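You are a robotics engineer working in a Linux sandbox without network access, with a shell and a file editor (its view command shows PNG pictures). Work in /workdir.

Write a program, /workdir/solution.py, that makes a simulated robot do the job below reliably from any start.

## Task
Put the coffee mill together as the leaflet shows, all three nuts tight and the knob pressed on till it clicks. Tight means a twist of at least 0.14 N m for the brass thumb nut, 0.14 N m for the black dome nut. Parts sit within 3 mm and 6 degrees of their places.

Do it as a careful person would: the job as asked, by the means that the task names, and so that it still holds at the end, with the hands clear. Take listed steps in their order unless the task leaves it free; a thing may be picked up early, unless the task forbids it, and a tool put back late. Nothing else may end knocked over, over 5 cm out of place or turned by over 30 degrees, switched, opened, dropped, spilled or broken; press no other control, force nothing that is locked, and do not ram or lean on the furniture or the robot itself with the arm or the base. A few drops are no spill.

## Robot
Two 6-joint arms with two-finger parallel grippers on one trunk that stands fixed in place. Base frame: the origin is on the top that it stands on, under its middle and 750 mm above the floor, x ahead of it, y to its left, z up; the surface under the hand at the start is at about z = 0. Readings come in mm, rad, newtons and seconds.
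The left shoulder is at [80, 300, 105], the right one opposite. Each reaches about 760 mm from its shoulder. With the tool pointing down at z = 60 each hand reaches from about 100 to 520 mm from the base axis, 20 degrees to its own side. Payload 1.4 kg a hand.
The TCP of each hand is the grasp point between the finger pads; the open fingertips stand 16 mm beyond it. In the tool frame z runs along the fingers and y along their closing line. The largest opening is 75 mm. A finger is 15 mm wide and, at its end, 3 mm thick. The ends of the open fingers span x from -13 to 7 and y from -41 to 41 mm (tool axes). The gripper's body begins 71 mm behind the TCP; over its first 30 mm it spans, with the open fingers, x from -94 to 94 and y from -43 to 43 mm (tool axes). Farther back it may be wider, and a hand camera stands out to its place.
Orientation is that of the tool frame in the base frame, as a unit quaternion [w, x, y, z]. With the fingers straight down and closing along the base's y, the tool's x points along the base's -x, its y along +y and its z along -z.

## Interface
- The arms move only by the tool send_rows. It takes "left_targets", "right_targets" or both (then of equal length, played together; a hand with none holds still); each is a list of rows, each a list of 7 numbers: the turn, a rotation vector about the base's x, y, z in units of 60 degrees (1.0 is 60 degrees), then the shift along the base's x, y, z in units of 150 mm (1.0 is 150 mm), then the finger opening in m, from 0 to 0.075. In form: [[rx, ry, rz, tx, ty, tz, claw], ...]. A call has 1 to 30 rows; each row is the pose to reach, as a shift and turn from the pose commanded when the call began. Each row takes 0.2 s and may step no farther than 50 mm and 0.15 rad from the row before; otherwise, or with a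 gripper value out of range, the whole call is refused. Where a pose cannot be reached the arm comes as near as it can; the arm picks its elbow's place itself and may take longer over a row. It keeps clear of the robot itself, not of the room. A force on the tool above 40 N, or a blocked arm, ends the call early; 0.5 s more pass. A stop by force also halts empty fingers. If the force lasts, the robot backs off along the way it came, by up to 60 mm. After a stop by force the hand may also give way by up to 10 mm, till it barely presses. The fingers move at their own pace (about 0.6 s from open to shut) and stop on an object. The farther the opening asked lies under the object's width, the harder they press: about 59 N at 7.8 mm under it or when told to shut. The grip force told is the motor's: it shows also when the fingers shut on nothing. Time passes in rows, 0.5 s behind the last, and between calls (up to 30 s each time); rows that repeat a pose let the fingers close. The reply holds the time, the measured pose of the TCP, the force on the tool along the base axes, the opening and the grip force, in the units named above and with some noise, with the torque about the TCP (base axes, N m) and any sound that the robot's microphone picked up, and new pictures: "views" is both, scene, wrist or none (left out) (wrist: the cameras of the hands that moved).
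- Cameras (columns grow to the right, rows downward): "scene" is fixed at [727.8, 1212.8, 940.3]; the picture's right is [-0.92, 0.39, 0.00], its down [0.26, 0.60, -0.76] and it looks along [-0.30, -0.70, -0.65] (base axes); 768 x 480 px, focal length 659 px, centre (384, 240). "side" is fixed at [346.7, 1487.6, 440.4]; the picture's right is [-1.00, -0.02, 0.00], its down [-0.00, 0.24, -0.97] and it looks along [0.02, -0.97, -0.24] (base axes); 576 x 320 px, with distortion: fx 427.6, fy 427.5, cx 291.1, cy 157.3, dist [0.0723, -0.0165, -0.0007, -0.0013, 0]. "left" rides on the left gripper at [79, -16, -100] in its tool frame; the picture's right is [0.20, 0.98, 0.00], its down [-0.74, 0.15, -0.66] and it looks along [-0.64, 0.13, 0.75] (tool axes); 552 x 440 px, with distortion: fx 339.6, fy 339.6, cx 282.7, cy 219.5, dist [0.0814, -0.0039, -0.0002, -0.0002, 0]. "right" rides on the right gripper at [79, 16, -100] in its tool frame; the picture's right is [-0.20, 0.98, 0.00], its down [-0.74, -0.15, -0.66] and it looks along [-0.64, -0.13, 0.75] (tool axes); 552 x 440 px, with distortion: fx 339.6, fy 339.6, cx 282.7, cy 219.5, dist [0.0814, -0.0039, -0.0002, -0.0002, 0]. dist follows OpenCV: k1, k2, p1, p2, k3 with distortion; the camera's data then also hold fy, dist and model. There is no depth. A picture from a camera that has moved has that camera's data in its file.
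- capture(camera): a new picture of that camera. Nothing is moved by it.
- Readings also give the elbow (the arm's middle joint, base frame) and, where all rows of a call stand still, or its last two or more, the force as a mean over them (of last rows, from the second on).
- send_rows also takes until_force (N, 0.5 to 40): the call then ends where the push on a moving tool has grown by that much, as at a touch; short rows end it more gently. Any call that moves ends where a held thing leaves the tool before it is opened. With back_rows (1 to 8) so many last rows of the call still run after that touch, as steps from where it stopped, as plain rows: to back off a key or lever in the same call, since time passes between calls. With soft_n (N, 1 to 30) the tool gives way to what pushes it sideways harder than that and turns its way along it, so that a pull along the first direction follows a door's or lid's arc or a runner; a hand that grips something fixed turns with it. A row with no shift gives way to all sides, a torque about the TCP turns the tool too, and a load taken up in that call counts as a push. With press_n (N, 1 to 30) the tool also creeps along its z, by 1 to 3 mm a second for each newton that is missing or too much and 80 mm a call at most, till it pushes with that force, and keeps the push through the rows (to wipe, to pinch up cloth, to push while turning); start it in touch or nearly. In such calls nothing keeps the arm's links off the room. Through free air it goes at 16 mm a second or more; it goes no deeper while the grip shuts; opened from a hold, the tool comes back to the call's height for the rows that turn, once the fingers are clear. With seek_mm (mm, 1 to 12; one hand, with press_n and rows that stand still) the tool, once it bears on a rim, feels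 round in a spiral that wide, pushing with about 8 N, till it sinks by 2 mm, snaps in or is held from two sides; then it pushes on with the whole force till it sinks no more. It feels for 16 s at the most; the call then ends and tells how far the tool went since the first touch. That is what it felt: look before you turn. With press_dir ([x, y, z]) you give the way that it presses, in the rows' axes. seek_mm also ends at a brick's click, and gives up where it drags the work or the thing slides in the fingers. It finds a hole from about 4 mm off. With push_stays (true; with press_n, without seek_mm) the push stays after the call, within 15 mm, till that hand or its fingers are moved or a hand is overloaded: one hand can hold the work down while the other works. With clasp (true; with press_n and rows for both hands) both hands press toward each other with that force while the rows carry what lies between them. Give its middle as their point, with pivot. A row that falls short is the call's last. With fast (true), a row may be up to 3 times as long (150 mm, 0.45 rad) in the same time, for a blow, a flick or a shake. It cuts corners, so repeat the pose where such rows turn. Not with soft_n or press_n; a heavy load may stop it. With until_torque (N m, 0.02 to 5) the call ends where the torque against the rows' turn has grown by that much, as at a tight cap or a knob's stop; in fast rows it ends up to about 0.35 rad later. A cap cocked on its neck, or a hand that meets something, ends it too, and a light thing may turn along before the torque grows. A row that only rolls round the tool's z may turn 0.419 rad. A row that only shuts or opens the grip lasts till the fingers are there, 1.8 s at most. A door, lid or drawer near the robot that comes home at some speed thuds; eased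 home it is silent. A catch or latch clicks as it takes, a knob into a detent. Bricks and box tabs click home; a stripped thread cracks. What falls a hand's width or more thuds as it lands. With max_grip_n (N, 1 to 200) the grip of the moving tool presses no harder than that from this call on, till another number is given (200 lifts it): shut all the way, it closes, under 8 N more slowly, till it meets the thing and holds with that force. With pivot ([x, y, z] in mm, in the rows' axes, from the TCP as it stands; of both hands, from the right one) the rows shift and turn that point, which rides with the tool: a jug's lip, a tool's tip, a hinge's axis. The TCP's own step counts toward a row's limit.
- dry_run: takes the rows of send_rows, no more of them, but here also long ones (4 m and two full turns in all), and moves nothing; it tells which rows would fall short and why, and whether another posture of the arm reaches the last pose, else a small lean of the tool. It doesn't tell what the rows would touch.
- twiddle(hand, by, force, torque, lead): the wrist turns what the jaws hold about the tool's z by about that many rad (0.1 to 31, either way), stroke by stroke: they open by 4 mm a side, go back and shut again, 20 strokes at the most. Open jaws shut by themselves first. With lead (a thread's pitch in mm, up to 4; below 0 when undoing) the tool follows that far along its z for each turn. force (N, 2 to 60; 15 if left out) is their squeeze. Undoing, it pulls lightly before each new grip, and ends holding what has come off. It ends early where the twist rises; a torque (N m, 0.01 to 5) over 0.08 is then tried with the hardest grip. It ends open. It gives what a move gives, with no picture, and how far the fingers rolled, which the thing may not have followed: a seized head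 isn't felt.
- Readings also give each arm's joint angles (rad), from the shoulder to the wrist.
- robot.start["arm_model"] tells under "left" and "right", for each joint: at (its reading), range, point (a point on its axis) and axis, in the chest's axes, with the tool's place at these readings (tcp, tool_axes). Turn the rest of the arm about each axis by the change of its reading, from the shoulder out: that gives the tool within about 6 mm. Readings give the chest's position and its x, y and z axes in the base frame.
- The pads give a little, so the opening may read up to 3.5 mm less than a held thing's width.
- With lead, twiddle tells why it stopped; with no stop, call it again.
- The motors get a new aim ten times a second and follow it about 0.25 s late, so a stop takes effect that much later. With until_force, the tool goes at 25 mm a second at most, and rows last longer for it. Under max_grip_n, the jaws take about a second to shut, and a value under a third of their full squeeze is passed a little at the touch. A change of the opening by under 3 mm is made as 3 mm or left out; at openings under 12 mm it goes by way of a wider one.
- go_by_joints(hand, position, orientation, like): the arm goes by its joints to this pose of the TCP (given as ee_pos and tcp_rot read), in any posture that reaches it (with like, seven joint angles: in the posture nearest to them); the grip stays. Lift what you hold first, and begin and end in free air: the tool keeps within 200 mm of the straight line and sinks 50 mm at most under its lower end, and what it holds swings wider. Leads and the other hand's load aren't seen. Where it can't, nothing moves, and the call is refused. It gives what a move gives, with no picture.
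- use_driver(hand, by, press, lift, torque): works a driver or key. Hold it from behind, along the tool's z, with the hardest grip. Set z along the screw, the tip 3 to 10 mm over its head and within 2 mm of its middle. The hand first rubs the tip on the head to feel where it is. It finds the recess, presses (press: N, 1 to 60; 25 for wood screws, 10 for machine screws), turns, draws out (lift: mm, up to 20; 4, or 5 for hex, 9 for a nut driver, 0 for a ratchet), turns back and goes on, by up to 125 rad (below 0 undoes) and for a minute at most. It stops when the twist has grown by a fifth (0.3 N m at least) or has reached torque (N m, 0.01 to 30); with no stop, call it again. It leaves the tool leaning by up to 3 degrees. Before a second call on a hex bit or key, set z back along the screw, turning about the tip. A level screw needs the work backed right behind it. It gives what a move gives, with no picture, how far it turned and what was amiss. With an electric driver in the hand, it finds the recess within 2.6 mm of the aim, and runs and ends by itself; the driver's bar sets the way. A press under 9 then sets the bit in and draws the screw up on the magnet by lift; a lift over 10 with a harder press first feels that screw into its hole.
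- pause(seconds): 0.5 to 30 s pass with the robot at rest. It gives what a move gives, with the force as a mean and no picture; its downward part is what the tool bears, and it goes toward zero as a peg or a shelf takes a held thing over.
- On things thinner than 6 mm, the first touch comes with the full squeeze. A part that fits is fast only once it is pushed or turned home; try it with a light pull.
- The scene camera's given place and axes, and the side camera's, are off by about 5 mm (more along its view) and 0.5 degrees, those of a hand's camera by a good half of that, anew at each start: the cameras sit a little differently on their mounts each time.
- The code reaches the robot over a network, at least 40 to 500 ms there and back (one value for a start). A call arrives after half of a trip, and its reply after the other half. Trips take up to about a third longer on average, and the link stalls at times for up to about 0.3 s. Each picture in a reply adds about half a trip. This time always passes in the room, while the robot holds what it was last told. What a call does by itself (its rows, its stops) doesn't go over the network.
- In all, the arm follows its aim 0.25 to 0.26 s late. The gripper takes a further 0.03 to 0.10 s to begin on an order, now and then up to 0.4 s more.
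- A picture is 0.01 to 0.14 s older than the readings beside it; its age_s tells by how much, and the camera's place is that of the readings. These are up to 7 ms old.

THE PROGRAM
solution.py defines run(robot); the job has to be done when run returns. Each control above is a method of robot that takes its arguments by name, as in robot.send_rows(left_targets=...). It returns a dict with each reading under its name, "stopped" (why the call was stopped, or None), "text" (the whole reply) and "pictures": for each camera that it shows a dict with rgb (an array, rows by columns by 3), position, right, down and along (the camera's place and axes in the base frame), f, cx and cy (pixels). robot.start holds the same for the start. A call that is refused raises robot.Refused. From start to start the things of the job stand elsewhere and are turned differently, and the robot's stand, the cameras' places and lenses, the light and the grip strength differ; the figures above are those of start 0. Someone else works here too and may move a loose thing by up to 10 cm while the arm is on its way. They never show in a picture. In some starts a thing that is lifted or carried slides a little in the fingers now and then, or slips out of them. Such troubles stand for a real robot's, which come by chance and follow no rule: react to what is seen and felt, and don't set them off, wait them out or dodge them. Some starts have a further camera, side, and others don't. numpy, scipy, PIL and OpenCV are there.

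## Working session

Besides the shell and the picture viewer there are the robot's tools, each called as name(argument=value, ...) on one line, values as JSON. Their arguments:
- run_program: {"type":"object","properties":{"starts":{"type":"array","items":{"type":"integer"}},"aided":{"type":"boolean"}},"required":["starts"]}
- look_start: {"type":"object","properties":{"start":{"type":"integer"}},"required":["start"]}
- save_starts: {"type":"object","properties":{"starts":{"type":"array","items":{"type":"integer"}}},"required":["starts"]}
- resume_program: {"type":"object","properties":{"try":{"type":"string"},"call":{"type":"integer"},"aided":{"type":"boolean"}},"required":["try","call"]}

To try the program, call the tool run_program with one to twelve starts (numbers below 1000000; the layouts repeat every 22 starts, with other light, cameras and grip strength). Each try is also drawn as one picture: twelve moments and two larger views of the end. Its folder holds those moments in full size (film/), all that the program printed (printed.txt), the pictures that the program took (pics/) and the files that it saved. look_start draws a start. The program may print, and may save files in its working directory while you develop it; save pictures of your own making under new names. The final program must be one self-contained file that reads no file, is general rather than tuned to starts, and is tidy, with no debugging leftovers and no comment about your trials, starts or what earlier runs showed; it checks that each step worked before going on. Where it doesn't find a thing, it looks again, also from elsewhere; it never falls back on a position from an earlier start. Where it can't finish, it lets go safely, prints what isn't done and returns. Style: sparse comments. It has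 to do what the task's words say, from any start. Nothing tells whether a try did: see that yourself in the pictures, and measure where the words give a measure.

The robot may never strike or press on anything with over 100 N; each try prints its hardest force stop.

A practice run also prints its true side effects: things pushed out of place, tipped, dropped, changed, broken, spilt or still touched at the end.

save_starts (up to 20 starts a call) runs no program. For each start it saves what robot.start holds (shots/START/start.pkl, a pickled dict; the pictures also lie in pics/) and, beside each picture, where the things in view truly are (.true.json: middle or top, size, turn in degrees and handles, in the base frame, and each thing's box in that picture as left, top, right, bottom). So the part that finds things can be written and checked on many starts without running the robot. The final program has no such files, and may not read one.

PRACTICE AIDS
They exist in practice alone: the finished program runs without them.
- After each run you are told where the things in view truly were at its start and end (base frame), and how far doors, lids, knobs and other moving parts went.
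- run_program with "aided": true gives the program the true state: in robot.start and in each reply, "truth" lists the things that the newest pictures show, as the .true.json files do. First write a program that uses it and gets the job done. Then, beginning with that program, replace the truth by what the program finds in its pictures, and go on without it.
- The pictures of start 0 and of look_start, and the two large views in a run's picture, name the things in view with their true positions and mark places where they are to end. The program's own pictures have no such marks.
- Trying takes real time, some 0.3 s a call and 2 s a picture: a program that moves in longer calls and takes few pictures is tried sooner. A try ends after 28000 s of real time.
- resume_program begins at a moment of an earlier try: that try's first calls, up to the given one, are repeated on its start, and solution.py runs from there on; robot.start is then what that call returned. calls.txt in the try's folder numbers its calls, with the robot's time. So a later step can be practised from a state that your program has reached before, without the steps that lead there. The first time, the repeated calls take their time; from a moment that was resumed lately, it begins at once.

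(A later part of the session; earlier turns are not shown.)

```bash
cd /workdir; ls; ls src dev; wc -l src/*
```

```text
dev
log.txt
pics
runs
shots
solution.py
src
src_old1
start0
view
dev:
F0.py
H.py
O.py
S.py
V.py
X.py
__pycache__
build.py
cal_11.pkl
cal_7.pkl
d1.py
d2.py
d3.py
d4.py
d5.py
e1.py
e2.py
e3.py
e4.py
e5.py
e6.py
ed.py
f1.py
f2.py
f3.py
g1.py
g10.py
g11.py
g12.py
g13.py
g2.py
g3.py
g4.py
g5.py
g6.py
g6.sh
g7.py
g8.py
g9.py
k1.py
k2.py
k3.py
k4.py
kin0.py
l2.py
layouts.py
lg.sh
lib0.py
lst.py
m1.py
m10.py
m2.pkl
m2.py
m3.pkl
m3.py
m4.py
m4_crank.pkl
m4_dome.pkl
m4_drawer.pkl
m4_hopper.pkl
m4_knob.pkl
m4_nut.pkl
m4_ring.pkl
m4_spindle.pkl
m4_wheel.pkl
m5.py
m6.py
m7.py
m8.py
m9.py
mem1.py
mem2.py
mon.sh
mont.py
p1.py
p2.py
p3.py
p4.py
pv.py
t1.py
t2.py
t_ik.py
tb.sh
v1.py
v2.py
v3.py
x1.py
x10.py
x11.py
x12.py
x13.py
x2.py
x3.py
x4.py
x5.py
x6.py
x7.py
x8.py
x9.py
y1.py
y2.py
y3.py
y4.py
y5.py
y6.py
y7.py
y8.py
z1.py
z2.py
z3.py

src:
10_geom.py
20_solids.py
25_parts.py
30_vision.py
40_belief.py
50_arm.py
60_world.py
70_search.py
75_planning.py
78_finder.py
80_handling.py
90_job.py
   145 src/10_geom.py
   178 src/20_solids.py
    82 src/25_parts.py
   220 src/30_vision.py
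    82 src/40_belief.py
   280 src/50_arm.py
   405 src/60_world.py
   185 src/70_search.py
   492 src/75_planning.py
   222 src/78_finder.py
   224 src/80_handling.py
   403 src/90_job.py
  2918 total
[ctx7] Programs run in this sandbox (4 GB): keep RSS < 250 MB or 12 starts at once die. /tmp/mon.txt = memory monitor (dev/mon.sh).
```

```bash
cd /workdir; cat src/10_geom.py src/20_solids.py src/25_parts.py
```

```text
"""Assemble the coffee mill: find the parts by their outlines, then fit them in the leaflet's order."""
import functools
import itertools
import math

import cv2
import numpy as np
from scipy import ndimage
from scipy.optimize import least_squares
from scipy.spatial import ConvexHull
from scipy.spatial.distance import cdist
from scipy.spatial.transform import Rotation

# ---------------------------------------------------------------- geometry (mm, rad)

PI = math.pi
DEG = PI / 180
UP = np.array([0.0, 0.0, 1.0])


def vec(*v):
    return np.array(v, float)


def norm(v):
    return math.sqrt(np.dot(v, v))


def unit(v):
    return v / (np.linalg.norm(v, axis=-1, keepdims=True) + 1e-12)


def wrap(a, period=2 * PI):
    return (a + period / 2) % period - period / 2


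def skew(v):
    return np.array([[0, -v[2], v[1]], [v[2], 0, -v[0]], [-v[1], v[0], 0.0]])


def rot(w):
    a = norm(w)
    if a < 1e-9:
        return np.eye(3) + skew(w)
    k = skew(np.asarray(w) / a)
    return np.eye(3) + math.sin(a) * k + (1 - math.cos(a)) * k @ k


def rotvec(R):
    v = vec(R[2, 1] - R[1, 2], R[0, 2] - R[2, 0], R[1, 0] - R[0, 1]) / 2
    s, c = norm(v), (R[0, 0] + R[1, 1] + R[2, 2] - 1) / 2
    if c < -0.99:
        return Rotation.from_matrix(R[:3, :3]).as_rotvec()
    return v if s < 1e-9 else v * (math.atan2(s, c) / s)


def rx(a):
    c, s = math.cos(a), math.sin(a)
    return np.array([[1, 0, 0], [0, c, -s], [0, s, c]])


def ry(a):
    c, s = math.cos(a), math.sin(a)
    return np.array([[c, 0, s], [0, 1, 0], [-s, 0, c]])


def rz(a):
    c, s = math.cos(a), math.sin(a)
    return np.array([[c, -s, 0], [s, c, 0], [0, 0, 1]])


def pose(p=(0, 0, 0), R=None):
    T = np.eye(4)
    T[:3, 3] = p
    if R is not None:
        T[:3, :3] = R
    return T


def flat(x, y, yaw=0.0, z=0.0):
    return pose((x, y, z), rz(yaw))


def inv(T):
    return pose(-T[:3, :3].T @ T[:3, 3], T[:3, :3].T)


def apply(T, P):
    return np.asarray(P, float) @ T[:3, :3].T + T[:3, 3]


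def shifted(T, d):
    return pose(T[:3, 3] + d, T[:3, :3])


def lifted(T, height):
    T = np.array(T)
    T[..., 2, 3] += height
    return T


def turned(T, w, about):
    R = rot(w)
    return pose(about + R @ (T[:3, 3] - about), R @ T[:3, :3])


def step(T, d):
    """T moved by the twist d = (shift, turn), given in its own axes."""
    return T @ pose(d[:3], rot(d[3:]))


def twist(A, B):
    """The twist that takes pose A to pose B."""
    R = A[:3, :3].T
    return np.concatenate([R @ (B[:3, 3] - A[:3, 3]), rotvec(R @ B[:3, :3])])


def adjoint(T):
    A = np.zeros((6, 6))
    A[:3, :3] = A[3:, 3:] = T[:3, :3]
    A[:3, 3:] = skew(T[:3, 3]) @ T[:3, :3]
    return A


def yaw_of(T):
    return math.atan2(T[1, 0] - T[0, 1], T[0, 0] + T[1, 1])


def bearing(v):
    return math.atan2(v[1], v[0])


def tilt_of(T):
    return math.acos(min(1.0, max(-1.0, T[2, 2])))


def spread(mm, deg):
    return np.diag(np.concatenate([np.broadcast_to(mm, 3), np.broadcast_to(deg, 3) * DEG]) ** 2)


def about(point, cov):
    A = adjoint(pose(point))
    return A @ cov @ A.T


# ---------------------------------------------------------------- solids

def polygon_distance(poly, Q):
    d2, inside = np.full(len(Q), np.inf), np.zeros(len(Q), bool)
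    for a, b in zip(poly, np.roll(poly, -1, 0)):
        e, w = b - a, Q - a
        t = np.clip(w @ e / (e @ e + 1e-12), 0, 1)
        d2 = np.minimum(d2, (w[:, 0] - t * e[0]) ** 2 + (w[:, 1] - t * e[1]) ** 2)
        if e[1]:
            inside ^= ((a[1] > Q[:, 1]) != (b[1] > Q[:, 1])) & (w[:, 0] < w[:, 1] * e[0] / e[1])
    return np.sqrt(d2) * np.where(inside, -1, 1)


def circle(r, n=24, x=0.0, y=0.0, phase=0.0):
    a = phase + np.arange(n) * 2 * PI / n
    return np.stack([x + r * np.cos(a), y + r * np.sin(a)], 1)


def rounded(hx, hy, r, n=4):
    return np.array([(sx * (hx - r) + r * math.cos(a), sy * (hy - r) + r * math.sin(a))
                     for k, (sx, sy) in enumerate([(1, 1), (-1, 1), (-1, -1), (1, -1)])
                     for a in np.linspace(k * PI / 2, (k + 1) * PI / 2, n + 1)])


class Piece:
    """A stack of rings: a prism or a turned form, added to a solid or cut from it."""

    def __init__(self, rings, distance, cut, frame):
        self.rings, self.local_distance, self.cut = rings, distance, cut
        self.frame = np.eye(4) if frame is None else frame

    def distance(self, P):
        return self.local_distance(apply(inv(self.frame), P))

    def edges(self):
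        """Rows of: start, end and the normals of the two faces that meet there."""
        A = self.rings
        B = np.roll(A, -1, 1)
        N = unit(np.cross(B[:-1] - A[1:], B[1:] - A[:-1]))
        cap = np.broadcast_to(UP, (1,) + N.shape[1:])
        around = np.stack([A, B, np.concatenate([-cap, N]), np.concatenate([N, cap])], 2)
        along = np.stack([A[:-1], A[1:], np.roll(N, 1, 1), N], 2)
        E = np.concatenate([around.reshape(-1, 4, 3), along.reshape(-1, 4, 3)]) @ self.frame[:3, :3].T
        E[:, :2] += self.frame[:3, 3]
        return E


def prism(poly, z0, z1, cut=False, frame=None):
    poly = np.asarray(poly, float)

    def distance(P):
        a, b = polygon_distance(poly, P[:, :2]), np.maximum(z0 - P[:, 2], P[:, 2] - z1)
        return np.minimum(np.maximum(a, b), 0) + np.hypot(np.maximum(a, 0), np.maximum(b, 0))
    return Piece(np.array([np.c_[poly, np.full(len(poly), z)] for z in (z0, z1)]), distance, cut, frame)


def box(x0, x1, y0, y1, z0, z1, cut=False, frame=None):
    return prism([(x0, y0), (x1, y0), (x1, y1), (x0, y1)], z0, z1, cut, frame)


def lathe(profile, cut=False, frame=None, n=40):
    profile = np.asarray(profile, float)
    section = np.vstack([profile, profile[::-1] * [-1, 1]])
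    rings = np.array([np.c_[circle(r, n), np.full(n, z)] for r, z in profile])
    return Piece(rings, lambda P: polygon_distance(section, np.c_[np.hypot(P[:, 0], P[:, 1]), P[:, 2]]), cut, frame)


def loft(sections, cut=False, frame=None):
    """Rectangles (x0, x1, y0, y1, z), joined in the order of their z."""
    rings = np.array([[(x0, y0, z), (x1, y0, z), (x1, y1, z), (x0, y1, z)] for x0, x1, y0, y1, z in sections], float)
    x0, x1, y0, y1, z = np.array(sections, float).T
    front, side = (np.vstack([np.c_[b, z], np.c_[a, z][::-1]]) for a, b in ((x0, x1), (y0, y1)))
    return Piece(rings, lambda P: np.maximum(polygon_distance(front, P[:, ::2]), polygon_distance(side, P[:, 1:])),
                 cut, frame)


def rod(r, z0, z1, cut=False, frame=None, n=24):
    return lathe([(r, z0), (r, z1)], cut, frame, n)


class Solid:
    """Pieces combined in order, with points along its edges and a table of distances to it."""

    def __init__(self, pieces, spacing=1.2, cell=1.0, turns=1, crisp=1.0, tilts=(0,), roll=0, rough=0.0):
        self.pieces, self.cell, self.turns, self.crisp, self.rough = pieces, cell, turns, crisp, rough
        self.stances = [ry(tilt * DEG) @ rz(roll * DEG * (0 < tilt < 180)) for tilt in tilts]
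        corners = np.vstack([apply(p.frame, p.rings.reshape(-1, 3)) for p in pieces if not p.cut])
        self.lo, self.hi = corners.min(0), corners.max(0)
        self.middle = (self.lo + self.hi) / 2
        self.radius = np.linalg.norm(corners - self.middle, axis=1).max()
        self.hull = corners[ConvexHull(corners).vertices]
        E = np.vstack([p.edges() for p in pieces])
        length = np.linalg.norm(E[:, 1] - E[:, 0], axis=1)
        count = np.ceil(length / spacing).astype(int)
        row = np.repeat(np.arange(len(E)), count)
        t = np.concatenate([(np.arange(n) + 0.5) / n for n in count if n])
        P = E[row, 0] + (E[row, 1] - E[row, 0]) * t[:, None]
        T, N1, N2 = unit(E[row, 1] - E[row, 0]), E[row, 2], E[row, 3]
        a, b = self.facing(P, T, N1), self.facing(P, T, N2)
        keep, N1, N2 = a * b != 0, N1 * a[:, None], N2 * b[:, None]
        self.source = row[keep], t[keep]
        self.P, self.T, self.N1, self.N2 = P[keep], T[keep], N1[keep], N2[keep]
        self.length = (length / np.maximum(count, 1))[row[keep]]
        self.sharp = np.sum(self.N1 * self.N2, 1) < math.cos(38 * DEG)
        self.shell, self.table = np.vstack([self.hull, self.P[::10]]), None

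    def attitudes(self, stance):
        """All the ways it can lie in a stance, 10 degrees apart."""
        span = 360 if abs(stance[2, 2]) < 0.99 else 360 // (self.turns or 36)
        return [rz(yaw * DEG) @ stance for yaw in range(0, span, 10)]

    def level(self, T):
        """The way of lying on the table that comes nearest to a pose."""
        stance = max(self.stances, key=lambda R: R[2, 2] * T[2, 2] + norm(R[2, :2]) * norm(T[2, :2]))
        return rz(bearing(T[:3, 2]) if abs(stance[2, 2]) < 0.99 else bearing(T[:3, 1]) - PI / 2) @ stance

    def resting(self, x, y, R):
        """The pose in which it lies on the table with its middle over (x, y)."""
        return pose((*(vec(x, y) - R[:2] @ self.middle), -(self.hull @ R[2]).min()), R)

    def sliding(self, T, mm, deg):
        """The covariance for having slid, turned or rolled on the table."""
        A, rolls = adjoint(inv(T) @ pose(apply(T, self.middle))), self.turns == 2 and abs(T[2, 2]) < 0.5
        return A @ spread((mm, mm, 0.1), (0.1, 0.1, deg)) @ A.T + spread(0, (0, 0, 1.5 * deg * rolls))

    def keep_edges(self, keep):
        self.P, self.T, self.N1, self.N2, self.length, self.sharp = (
            a[keep] for a in (self.P, self.T, self.N1, self.N2, self.length, self.sharp))

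    def exact(self, P):
        d = np.full(len(P), np.inf)
        for p in self.pieces:
            d = np.maximum(d, -p.distance(P)) if p.cut else np.minimum(d, p.distance(P))
        return d

    def facing(self, P, T, N):
        """+1 or -1 where a face with normal N or -N ends at the edge point, else 0."""
        S = np.cross(T, N)
        return np.sign(sum(k * (self.exact(P + 0.6 * s * S - 0.2 * k * N) < 0) for s in (1, -1) for k in (1, -1)))

    def distance(self, P):
        if self.table is None:
            self.origin = self.lo - 6
            axes = [np.arange(a, b + 6 + self.cell, self.cell) for a, b in zip(self.origin, self.hi)]
            slabs = (np.stack(np.meshgrid(xs, *axes[1:], indexing="ij"), -1) for xs in np.array_split(axes[0], 12))
            self.table = np.vstack([self.exact(s.reshape(-1, 3)).reshape(s.shape[:3]) for s in slabs], dtype=np.float32)
        at = (P - self.origin) / self.cell
        near = np.clip(at, 0, np.array(self.table.shape) - 1)
        d = ndimage.map_coordinates(self.table, near.T, order=1)
        return np.where(d > 0, np.hypot(d, np.linalg.norm(at - near, axis=1) * self.cell), d)

    def hides(self, P, eye, grow=-0.3):
        """Which of the points P are hidden from the eye by this solid (all in its own axes)."""
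        way = eye - P
        far = np.linalg.norm(way, axis=1)
        way = way / far[:, None]
        with np.errstate(divide="ignore", invalid="ignore"):
            a, b = (self.lo - 1 - max(grow, 0) - P) / way, (self.hi + 1 + max(grow, 0) - P) / way
        s = np.maximum(np.minimum(a, b).max(1), 0.0)
        end = np.minimum(np.maximum(a, b).min(1), far)
        hidden, live = np.zeros(len(P), bool), np.flatnonzero(s < end)
        while len(live):
            d = self.distance(P[live] + way[live] * s[live, None]) - grow
            hidden[live[d < 0]] = True
            s[live] += np.maximum(d, self.cell * 0.8)
            live = live[(d >= 0) & (s[live] < end[live])]
        return hidden

    def outline(self, eye):
        """Indices of the edge points that show from the eye, and whether each bounds a face."""
        way = unit(eye - self.P)
        a, b = np.sum(way * self.N1, 1), np.sum(way * self.N2, 1)
        rim = (a > 0) != (b > 0)
        k = np.flatnonzero(rim | (self.sharp & (a > 0) & (b > 0)))
        k = k[~self.hides(self.P[k], eye)]
        return k, rim[k]


# ---------------------------------------------------------------- the kit, each part upright with its foot at z = 0

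STUD = 51.3
STUD_TOP = 93.0
PLATE = 76.0
POCKET = 62.0
FRONT = -65.0
SILL = 9.5
EAR = 4.5
CRANK = 85.0
SPINDLE_TOP = 105.0
FORWARD = pose(R=rx(PI / 2))
DIAGONAL = flat(0, 0, PI / 4)
BOARD = pose((0, -95, 0), rx(60 * DEG))


def kit():
    studs = [flat(s * STUD, s * STUD) for s in (1, -1)]
    body = [prism(rounded(65.1, 65.1, 8.1), POCKET, PLATE), box(-65, 65, FRONT, 65, SILL, 54.2),
            prism(rounded(68.1, 68.1, 4.7, 2), 54.2, POCKET), box(-69.9, 69.9, FRONT, 69.9, 0, SILL),
            box(-46.2, 46.2, FRONT, 46, SILL, 54.2, True), prism(circle(21.9, 16), POCKET, PLATE, True),
            box(-27.6, 27.6, -4.85, 4.85, POCKET, PLATE, True), rod(4.5, 54.2, POCKET, True),
            box(7.5, 16.8, -9.1, 9.1, 54.2, POCKET, True), box(-16.8, -7.5, -9.1, 9.1, 54.2, POCKET, True)]
    body += [rod(2.7, PLATE, STUD_TOP, frame=at) for at in studs]
    drawer = [box(-44.45, 44.45, 0, 107.35, 0, 35.6), box(-39.6, 39.6, 0, 102.45, 4.2, 35.6, True),
              box(-51.75, 51.75, -7.9, 0, 0, 41.5),
              lathe([(4, 7.9), (4, 19.1), (8.8, 21.1), (8.8, 26.3), (5.5, 28.6)], frame=pose((0, 0, 21.3)) @ FORWARD)]
    ring = [rod(20.85, 0, 21.7, n=40), box(-26.5, 26.5, -4.1, 4.1, 0, 11.5), lathe([(13.4, 0), (16.3, 21.7)], True)]
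    spindle = [rod(4, -8, 0), lathe([(12.1, 0), (12.4, 5.9), (6.5, 20.4)]), rod(4.92, 20.4, 84),
               box(-3.35, 3.35, -3.35, 3.35, 84, 92.4), rod(2.75, 92.4, SPINDLE_TOP)]
    block = [prism(rounded(35, 35, 6, 3), 0, 14)]
    ear = [(30, -14.2)] + [(72.55 + 12.1 * math.sin(a), -12.1 * math.cos(a)) for a in np.linspace(0, PI, 7)] + [(30, 14.2)]
    hopper = [rod(33.7, 0, EAR, n=20), prism(np.vstack([ear, np.negative(ear)]), 0, EAR, frame=DIAGONAL),
              lathe([(27, EAR), (27, 12.2), (40.1, 35.9), (40.1, 45.8)]), rod(22, 0, 10.3, True),
              lathe([(17.1, 10.3), (37, 35.9), (37, 45.8)], True), box(-37.8, 37.8, -2.1, 2.1, 37.7, 45.8),
              rod(9.4, 36.5, 45.8), rod(5.7, 36.5, 45.8, True)]
    hopper += [rod(3.9, 0, EAR, True, at) for at in studs]
    nut = [rod(6.8, 0, 5), rod(10.6, 5, 14.7), rod(3.7, 0, 14.7, True)]
    lid = [lathe([(41.1, 0), (41.1, 2.7), (14.95, 5.4), (14.95, 13.6)]), rod(5.2, 0, 13.6, True)]
    wheel = [rod(19.45, 0, 9.6, n=40), rod(5.6, 0, 9.6, True)]
    crank = [rod(11.75, 0, 7.4, n=14), rod(8.9, 0, 7.4, frame=flat(CRANK, 0), n=14), box(0, CRANK, -7, 7, 0, 7.4),
             rod(2.95, 7.4, 23.2, frame=flat(CRANK, 0)), box(-4, 4, -4, 4, 0, 7.4, True)]
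    dome = [lathe([(10.75, 0), (10.75, 12.3), (9, 16.4), (5.1, 19.2), (0.5, 20)])]
    knob = [lathe([(9.9, 0), (9.9, 18.4), (14.4, 26.7), (13.9, 31.5), (12.6, 34.4), (6.9, 38.4), (0.5, 40)]),
            rod(3.5, 0, 16, True)]
    wedge = prism([(-95, 0), (56.5, 262.5), (96.5, 0)], -212, 212, frame=pose(R=np.eye(3)[[2, 0, 1]]))
    easel = Solid([wedge], 6, 6, rough=8)
    easel.keep_edges(np.minimum(easel.N1[:, 1], easel.N2[:, 1]) < -0.5)
    sweep = Solid([rod(CRANK + 9, -13, 24), rod(CRANK - 6, 7.5, 30, True)], 20, 2)
    return {"body": Solid(body, 2, 1.5), "drawer": Solid(drawer, 2, 1.5), "sweep": sweep,
            "ring": Solid(ring, turns=2, tilts=(0, 90, 180), roll=90),
            "spindle": Solid(spindle, 1, 0.8, turns=4, crisp=0.8, tilts=(95.3,)),
            "block": Solid(block, 2, 1.5, turns=4), "hopper": Solid(hopper, 1.6, 1.2, turns=2, tilts=(0, 79), roll=45),
            "nut": Solid(nut, 1, 0.8, turns=0, crisp=0.8, tilts=(0, 52.8, 90, 180)), "lid": Solid(lid, turns=0),
            "wheel": Solid(wheel, turns=0, crisp=0.7), "crank": Solid(crank, crisp=0.9), "easel": easel,
            "dome": Solid(dome, 1, 0.8, turns=0, tilts=(0, 90)), "knob": Solid(knob, turns=0, tilts=(80.4, 0))}


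# ---------------------------------------------------------------- the gripper, in tool axes

TIP = 15.0
PAD = vec(-1.5, 0, 11)
OPEN = 75.0
FINGER = [(-75, 5.6, 3.95, 23, -64), (-63.5, 5.7, 3.05, 22.9, -48.7), (-30.8, 5.8, 0.95, 7.25, -11.2),
          (-5.4, 5.9, -0.5, 2.6, 14.7)]
SLIDE = (-94, 6, -48, 48, -95, -62)


def finger(side, width=0.0):
    sections = [(x0, x1, *sorted((side * y0, side * y1)), z) for x0, x1, y0, y1, z in FINGER]
    return loft(sections, frame=pose((0, side * width / 2, 0)))


def finger_skin():
    x0, x1, y0, y1, z = np.array(FINGER).T
    points = []
    for level in (14.7, 12, 8, 4, 0, -5, -11, -18, -26, -35, -45, -55):
        a, b, c, d = (np.interp(level, z, v) for v in (x0, x1, y0, y1))
        points += [(x, y, level) for x in np.linspace(a, b, 4 if level > 5 else 6) for y in (c, d)]
    return np.array(points)
```

```bash
cd /workdir; cat src/80_handling.py
```

```text
# ---------------------------------------------------------------- fitting a held part

SPOTS = np.array([(x, y) for x in np.arange(-4, 4.1, 0.25) for y in np.arange(-4, 4.1, 0.25)])


class Fitting:
    """A held part on its way to its seat. Heights and offsets count from the seat, in its frame."""

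    def __init__(self, world, move, seat=None):
        self.world, self.arm, self.thing, self.goal = world, move.arm, move.thing, move.goal
        self.seat = seat or SEATS[self.thing.name]
        self.parent, self.depth = world[self.seat.parent], 9.0 if self.seat.level else 4.5
        self.spot, self.turn, self.doubt, self.drift = vec(*self.seat.spot), 0.0, 1.0, np.zeros(2)

    def offset(self):
        return twist(self.parent.T @ self.goal @ self.seat.frame, self.thing.T @ self.seat.frame)

    def tool_at(self, height, spot=None, turn=0.0):
        place = flat(*(self.spot if spot is None else spot), self.turn + turn, height)
        return self.parent.T @ self.goal @ self.seat.frame @ place @ inv(self.thing.node.T @ self.seat.frame)

    def joints(self, height, spot=None, rise=0.0, turn=0.0):
        q = self.arm.nearest(lifted(self.tool_at(height, spot, turn), rise), 10 if height > self.seat.clear else 5)
        if q is None:
            raise Stuck(f"the {self.thing.name} cannot be brought to its place")
        return q

    def touched(self, height):
        U = (self.parent.tool() @ (self.goal @ self.seat.frame)).inverse() @ self.thing.tool() @ self.seat.frame
        self.world.belief.tell(U, pose(U.T[:3, 3] * (1, 1, 0) + height * UP, U.T[:3, :3]), (FREE, FREE, 0.5), FREE)

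    def sink(self, height):
        """Aim the part at a height. Gives the height that it comes to."""
        now = self.offset()[2]
        self.arm.follow([self.joints(h) for h in np.linspace(now, height, 2 + int(abs(now - height) / 5))[1:]], 6)
        return self.offset()[2]

    def peck(self, gate):
        """Try the likeliest spots on a rim in turn till the part sinks."""
        centre, play = vec(*self.seat.spot), self.seat.play
        spots = SPOTS * (1, 0.3 if self.seat.level else 1) + centre
        chance = np.exp(-0.5 * np.sum(SPOTS ** 2, 1) / self.doubt ** 2)
        near = cdist(spots, spots) < play + 0.3
        for _ in range(7):
            chance *= 1 - 0.85 * np.exp(-(np.linalg.norm(spots - self.offset()[:2], axis=1) / play) ** 4)
            spot = spots[np.argmax(near @ chance)]
            path = [self.joints(gate + h * self.depth, spot - self.drift) for h in (0.55, 0.55, -0.2, -1)]
            self.arm.follow([self.joints(gate + 0.55 * self.depth, self.offset()[:2])] + path)
            offset = self.offset()
            self.drift += 0.4 * (offset[:2] - spot)
            if offset[2] < gate - 0.4 * self.depth:
                self.spot = offset[:2]
                return True
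        return False

    def rub(self, gate):
        """Slide and twirl a part that is already caught on the spindle to and fro, under a light push."""
        arm, point = self.arm, self.thing.node.T[:3, 3]
        twirl = (11 if self.thing.name == "crank" else 3) * DEG
        for way in self.world.rng.uniform(0, PI) + vec(0, 1.9, 0.9, 2.6, 1.4):
            spot, rows = self.offset()[:2], []
            for push, turn in zip((1, 1, 0, -0.4, -0.7, -1, -1, 0, 0.4, 0.7, 1, 0), (1, 1, 0, -1, -1, 0) * 2):
                q = self.joints(gate - 0.3, spot, turn=turn * twirl)
                rows.append(q + arm.yielded(q, 3 * push * rz(way)[:, 0] - 2 * UP, point))
            arm.play(rows)
            if self.offset()[2] < gate - 1.6:
                self.spot = self.offset()[:2] / 2
                return True
        return False

    def pass_gate(self, gate):
        arm, above = self.arm, gate + 0.7 * self.depth
        caught = self.seat.parent == "spindle" and gate < self.seat.gates[0]
        if self.offset()[2] > above + 2:
            arm.line(self.tool_at(above), 10)
            self.world.watch(arm, self.parent)
        if self.offset()[2] > gate + 1:
            arm.settle(self.tool_at(min(above, self.offset()[2])), 0.6, (self.thing.node.T @ self.seat.frame)[:3, 3],
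                       counts=(1, 1, 1 if self.seat.level else 0.2))
        square = caught and self.thing.name == "crank"
        for self.turn in vec(*(0, 25, -25, 0, 45) if square else (0, 0, 1, -1, 0)) * DEG + self.turn:
            if self.sink(gate - self.depth) < gate - 0.45 * self.depth:
                return True
            self.world.watch(arm, self.parent)
            if self.offset()[2] < gate - 0.7 * self.depth:
                return True
            if abs(self.offset()[2] - gate) < 3:
                self.touched(gate)
            if caught and self.rub(gate) or not square and self.peck(gate):
                return True
            self.doubt *= 1.35
            arm.follow([self.joints(above, self.offset()[:2])])
            self.world.watch(arm, self.parent)
        return False

    def lower(self):
        """Bring the part in as far as it goes by itself."""
        seat, arm = self.seat, self.arm
        self.world.travel(arm, self.joints(seat.clear + 8, rise=RISE * seat.level))
        self.world.watch(arm, self.parent, True)
        if seat.level:
            arm.line(self.tool_at(seat.clear + 10))
            self.world.watch(arm, self.parent)
        for gate in seat.gates:
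            if not self.pass_gate(gate):
                return False
        if seat.level:
            self.sink(seat.rest)
            arm.line(self.tool_at(seat.rest, (0, -1)), 6)
            return self.offset()[2] < seat.rest + 12
        sunk = any(self.sink(seat.rest - k * self.depth) < seat.rest + 2 for k in (0.9, 2))
        return sunk and norm(self.offset()[:2]) < 5.5

    def withdraw(self):
        self.sink(self.seat.clear + 8)

    def press(self):
        """Push straight down, harder step by step, till the part clicks home."""
        arm, point, trim = self.arm, self.thing.node.T[:3, 3], np.zeros(6)
        self.spot = self.offset()[:2]
        for force in range(4, 37, 4):
            if self.snapped():
                break
            if self.offset()[2] < -6:
                self.withdraw()
                self.parent.lose(self.parent.middle)
                raise Stuck(f"the {self.thing.name} has missed its seat")
            q = self.joints(self.offset()[2])
            trim += 0.6 * (q - arm.q)
            arm.play([q + trim + arm.yielded(q, -force * UP, point)], 10)
        arm.play([arm.q], 12)

    def snapped(self):
        return "snap" in self.arm.heard or "click" in self.arm.heard


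# ---------------------------------------------------------------- turning a nut

TWIST = 0.2
PITCH = 1.0


class Turning:
    """Strokes of a hand about a nut's axis. Turns count anticlockwise; a tightening stroke goes from hi to lo."""

    def __init__(self, world, thing, arm, G, stroke, post):
        self.world, self.thing, self.arm, self.G, (self.hi, self.lo), self.post = world, thing, arm, G, stroke, post
        self.seat, self.width = SEATS[thing.name], HOLDS[thing.kind][0].width
        self.opening, self.at, self.height = self.width + 12, self.hi, 0.0
        self.place = np.add(self.seat.place, UP * POCKET * (thing.name == "dome"))

    def tool_at(self, turn, height=0.0):
        return self.world["body"].T @ pose(self.place + (max(self.height - 2, 0) + height) * UP, rz(turn)) @ self.G

    def arc(self, start, end, height=0.0, pace=0.25):
        turns = np.linspace(start, end, 1 + math.ceil(abs(end - start) / pace))[1:]
        path = [self.arm.nearest(self.tool_at(turn, height), 3) for turn in turns]
        if any(q is None for q in path):
            raise Stuck(f"the {self.thing.name} cannot be turned")
        return path

    def enter(self):
        arm, world = self.arm, self.world
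        world.open(arm, self.opening)
        for within, height, self.at in itertools.product((0, 12), (34, 26), np.linspace(self.hi, self.lo, 6)):
            T = self.tool_at(self.at, height)
            q = arm.nearest(T, within) if within else arm.solve(T)
            if q is not None and world.room(arm, [q], self.opening) > 2:
                break
        world.travel(arm, q)
        world.watch(arm, self.thing, True)
        self.height = np.clip(self.thing.node.T[2, 3] - self.seat.place[2], 0, self.seat.rest)
        arm.line(self.tool_at(self.at), within=12)
        world.watch(arm, self.thing)

    def grip(self, turn, force):
        """Go to a turn with open fingers and shut them on the nut; higher up if they catch what is under it."""
        arm = self.arm
        for _ in range(3):
            back = [arm.aim] + (self.arc(self.at, turn) or [arm.nearest(self.tool_at(turn), 20)])
            if not arm.send(back + back[-1:] * 2, [self.opening] * (len(back) + 1) + [0], fast=True, max_grip_n=force):
                raise Stuck(f"the {arm.name} hand is held up")
            self.at = turn
            if arm.width < self.width - 4:
                break
            if arm.width < self.width + 0.55:
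                return
            self.height = max(self.height, 2) + 2
        self.thing.lose(self.thing.middle)
        raise Stuck(f"the fingers have lost the {self.thing.name}")

    def stroke(self, start, end, force, pace=0.25, torque=None):
        """Turn the nut from start to end with this grip. False if the twist stopped the hand."""
        arm, middle = self.arm, (start + end) / 2
        self.grip(start, force)
        turn = self.arc(start, end, -1.0, pace)[:30]
        whole = arm.send(turn, fast=pace > 0.14, **({"until_torque": torque} if torque else {}))
        self.at = middle + rotvec(arm.T[:3, :3] @ self.tool_at(middle)[:3, :3].T)[2]
        self.height -= PITCH * (start - self.at) / (2 * PI)
        return whole or arm.width < self.width - 4

    def tighten(self):
        """Run the nut down in a light grip, then turn it slowly in a firm one till the twist keeps stopping it."""
        strokes, stops = math.ceil(8 * 2 * PI / (self.hi - self.lo)), 0
        for _ in range(strokes):
            if not self.stroke(self.hi, self.lo, 15, torque=0.1):
                break
        for _ in range(strokes + 8):
            stops = 0 if self.stroke(self.hi, self.lo, 200, 0.12, TWIST) else stops + 1
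            if stops > 2 and self.hi - self.at < 70 * DEG:
                return True
        return False

    def turn_by(self, angle):
        for part in np.diff(np.linspace(0, angle, 1 + math.ceil(abs(angle) / (self.hi - self.lo)))):
            start = min(max(self.at, self.lo - min(part, 0)), self.hi - max(part, 0))
            self.stroke(start, start + part, 27)
        self.arm.jaws(self.opening)

    def leave(self):
        self.arm.jaws(self.opening)
        self.world.rise(self.arm, 32)
```

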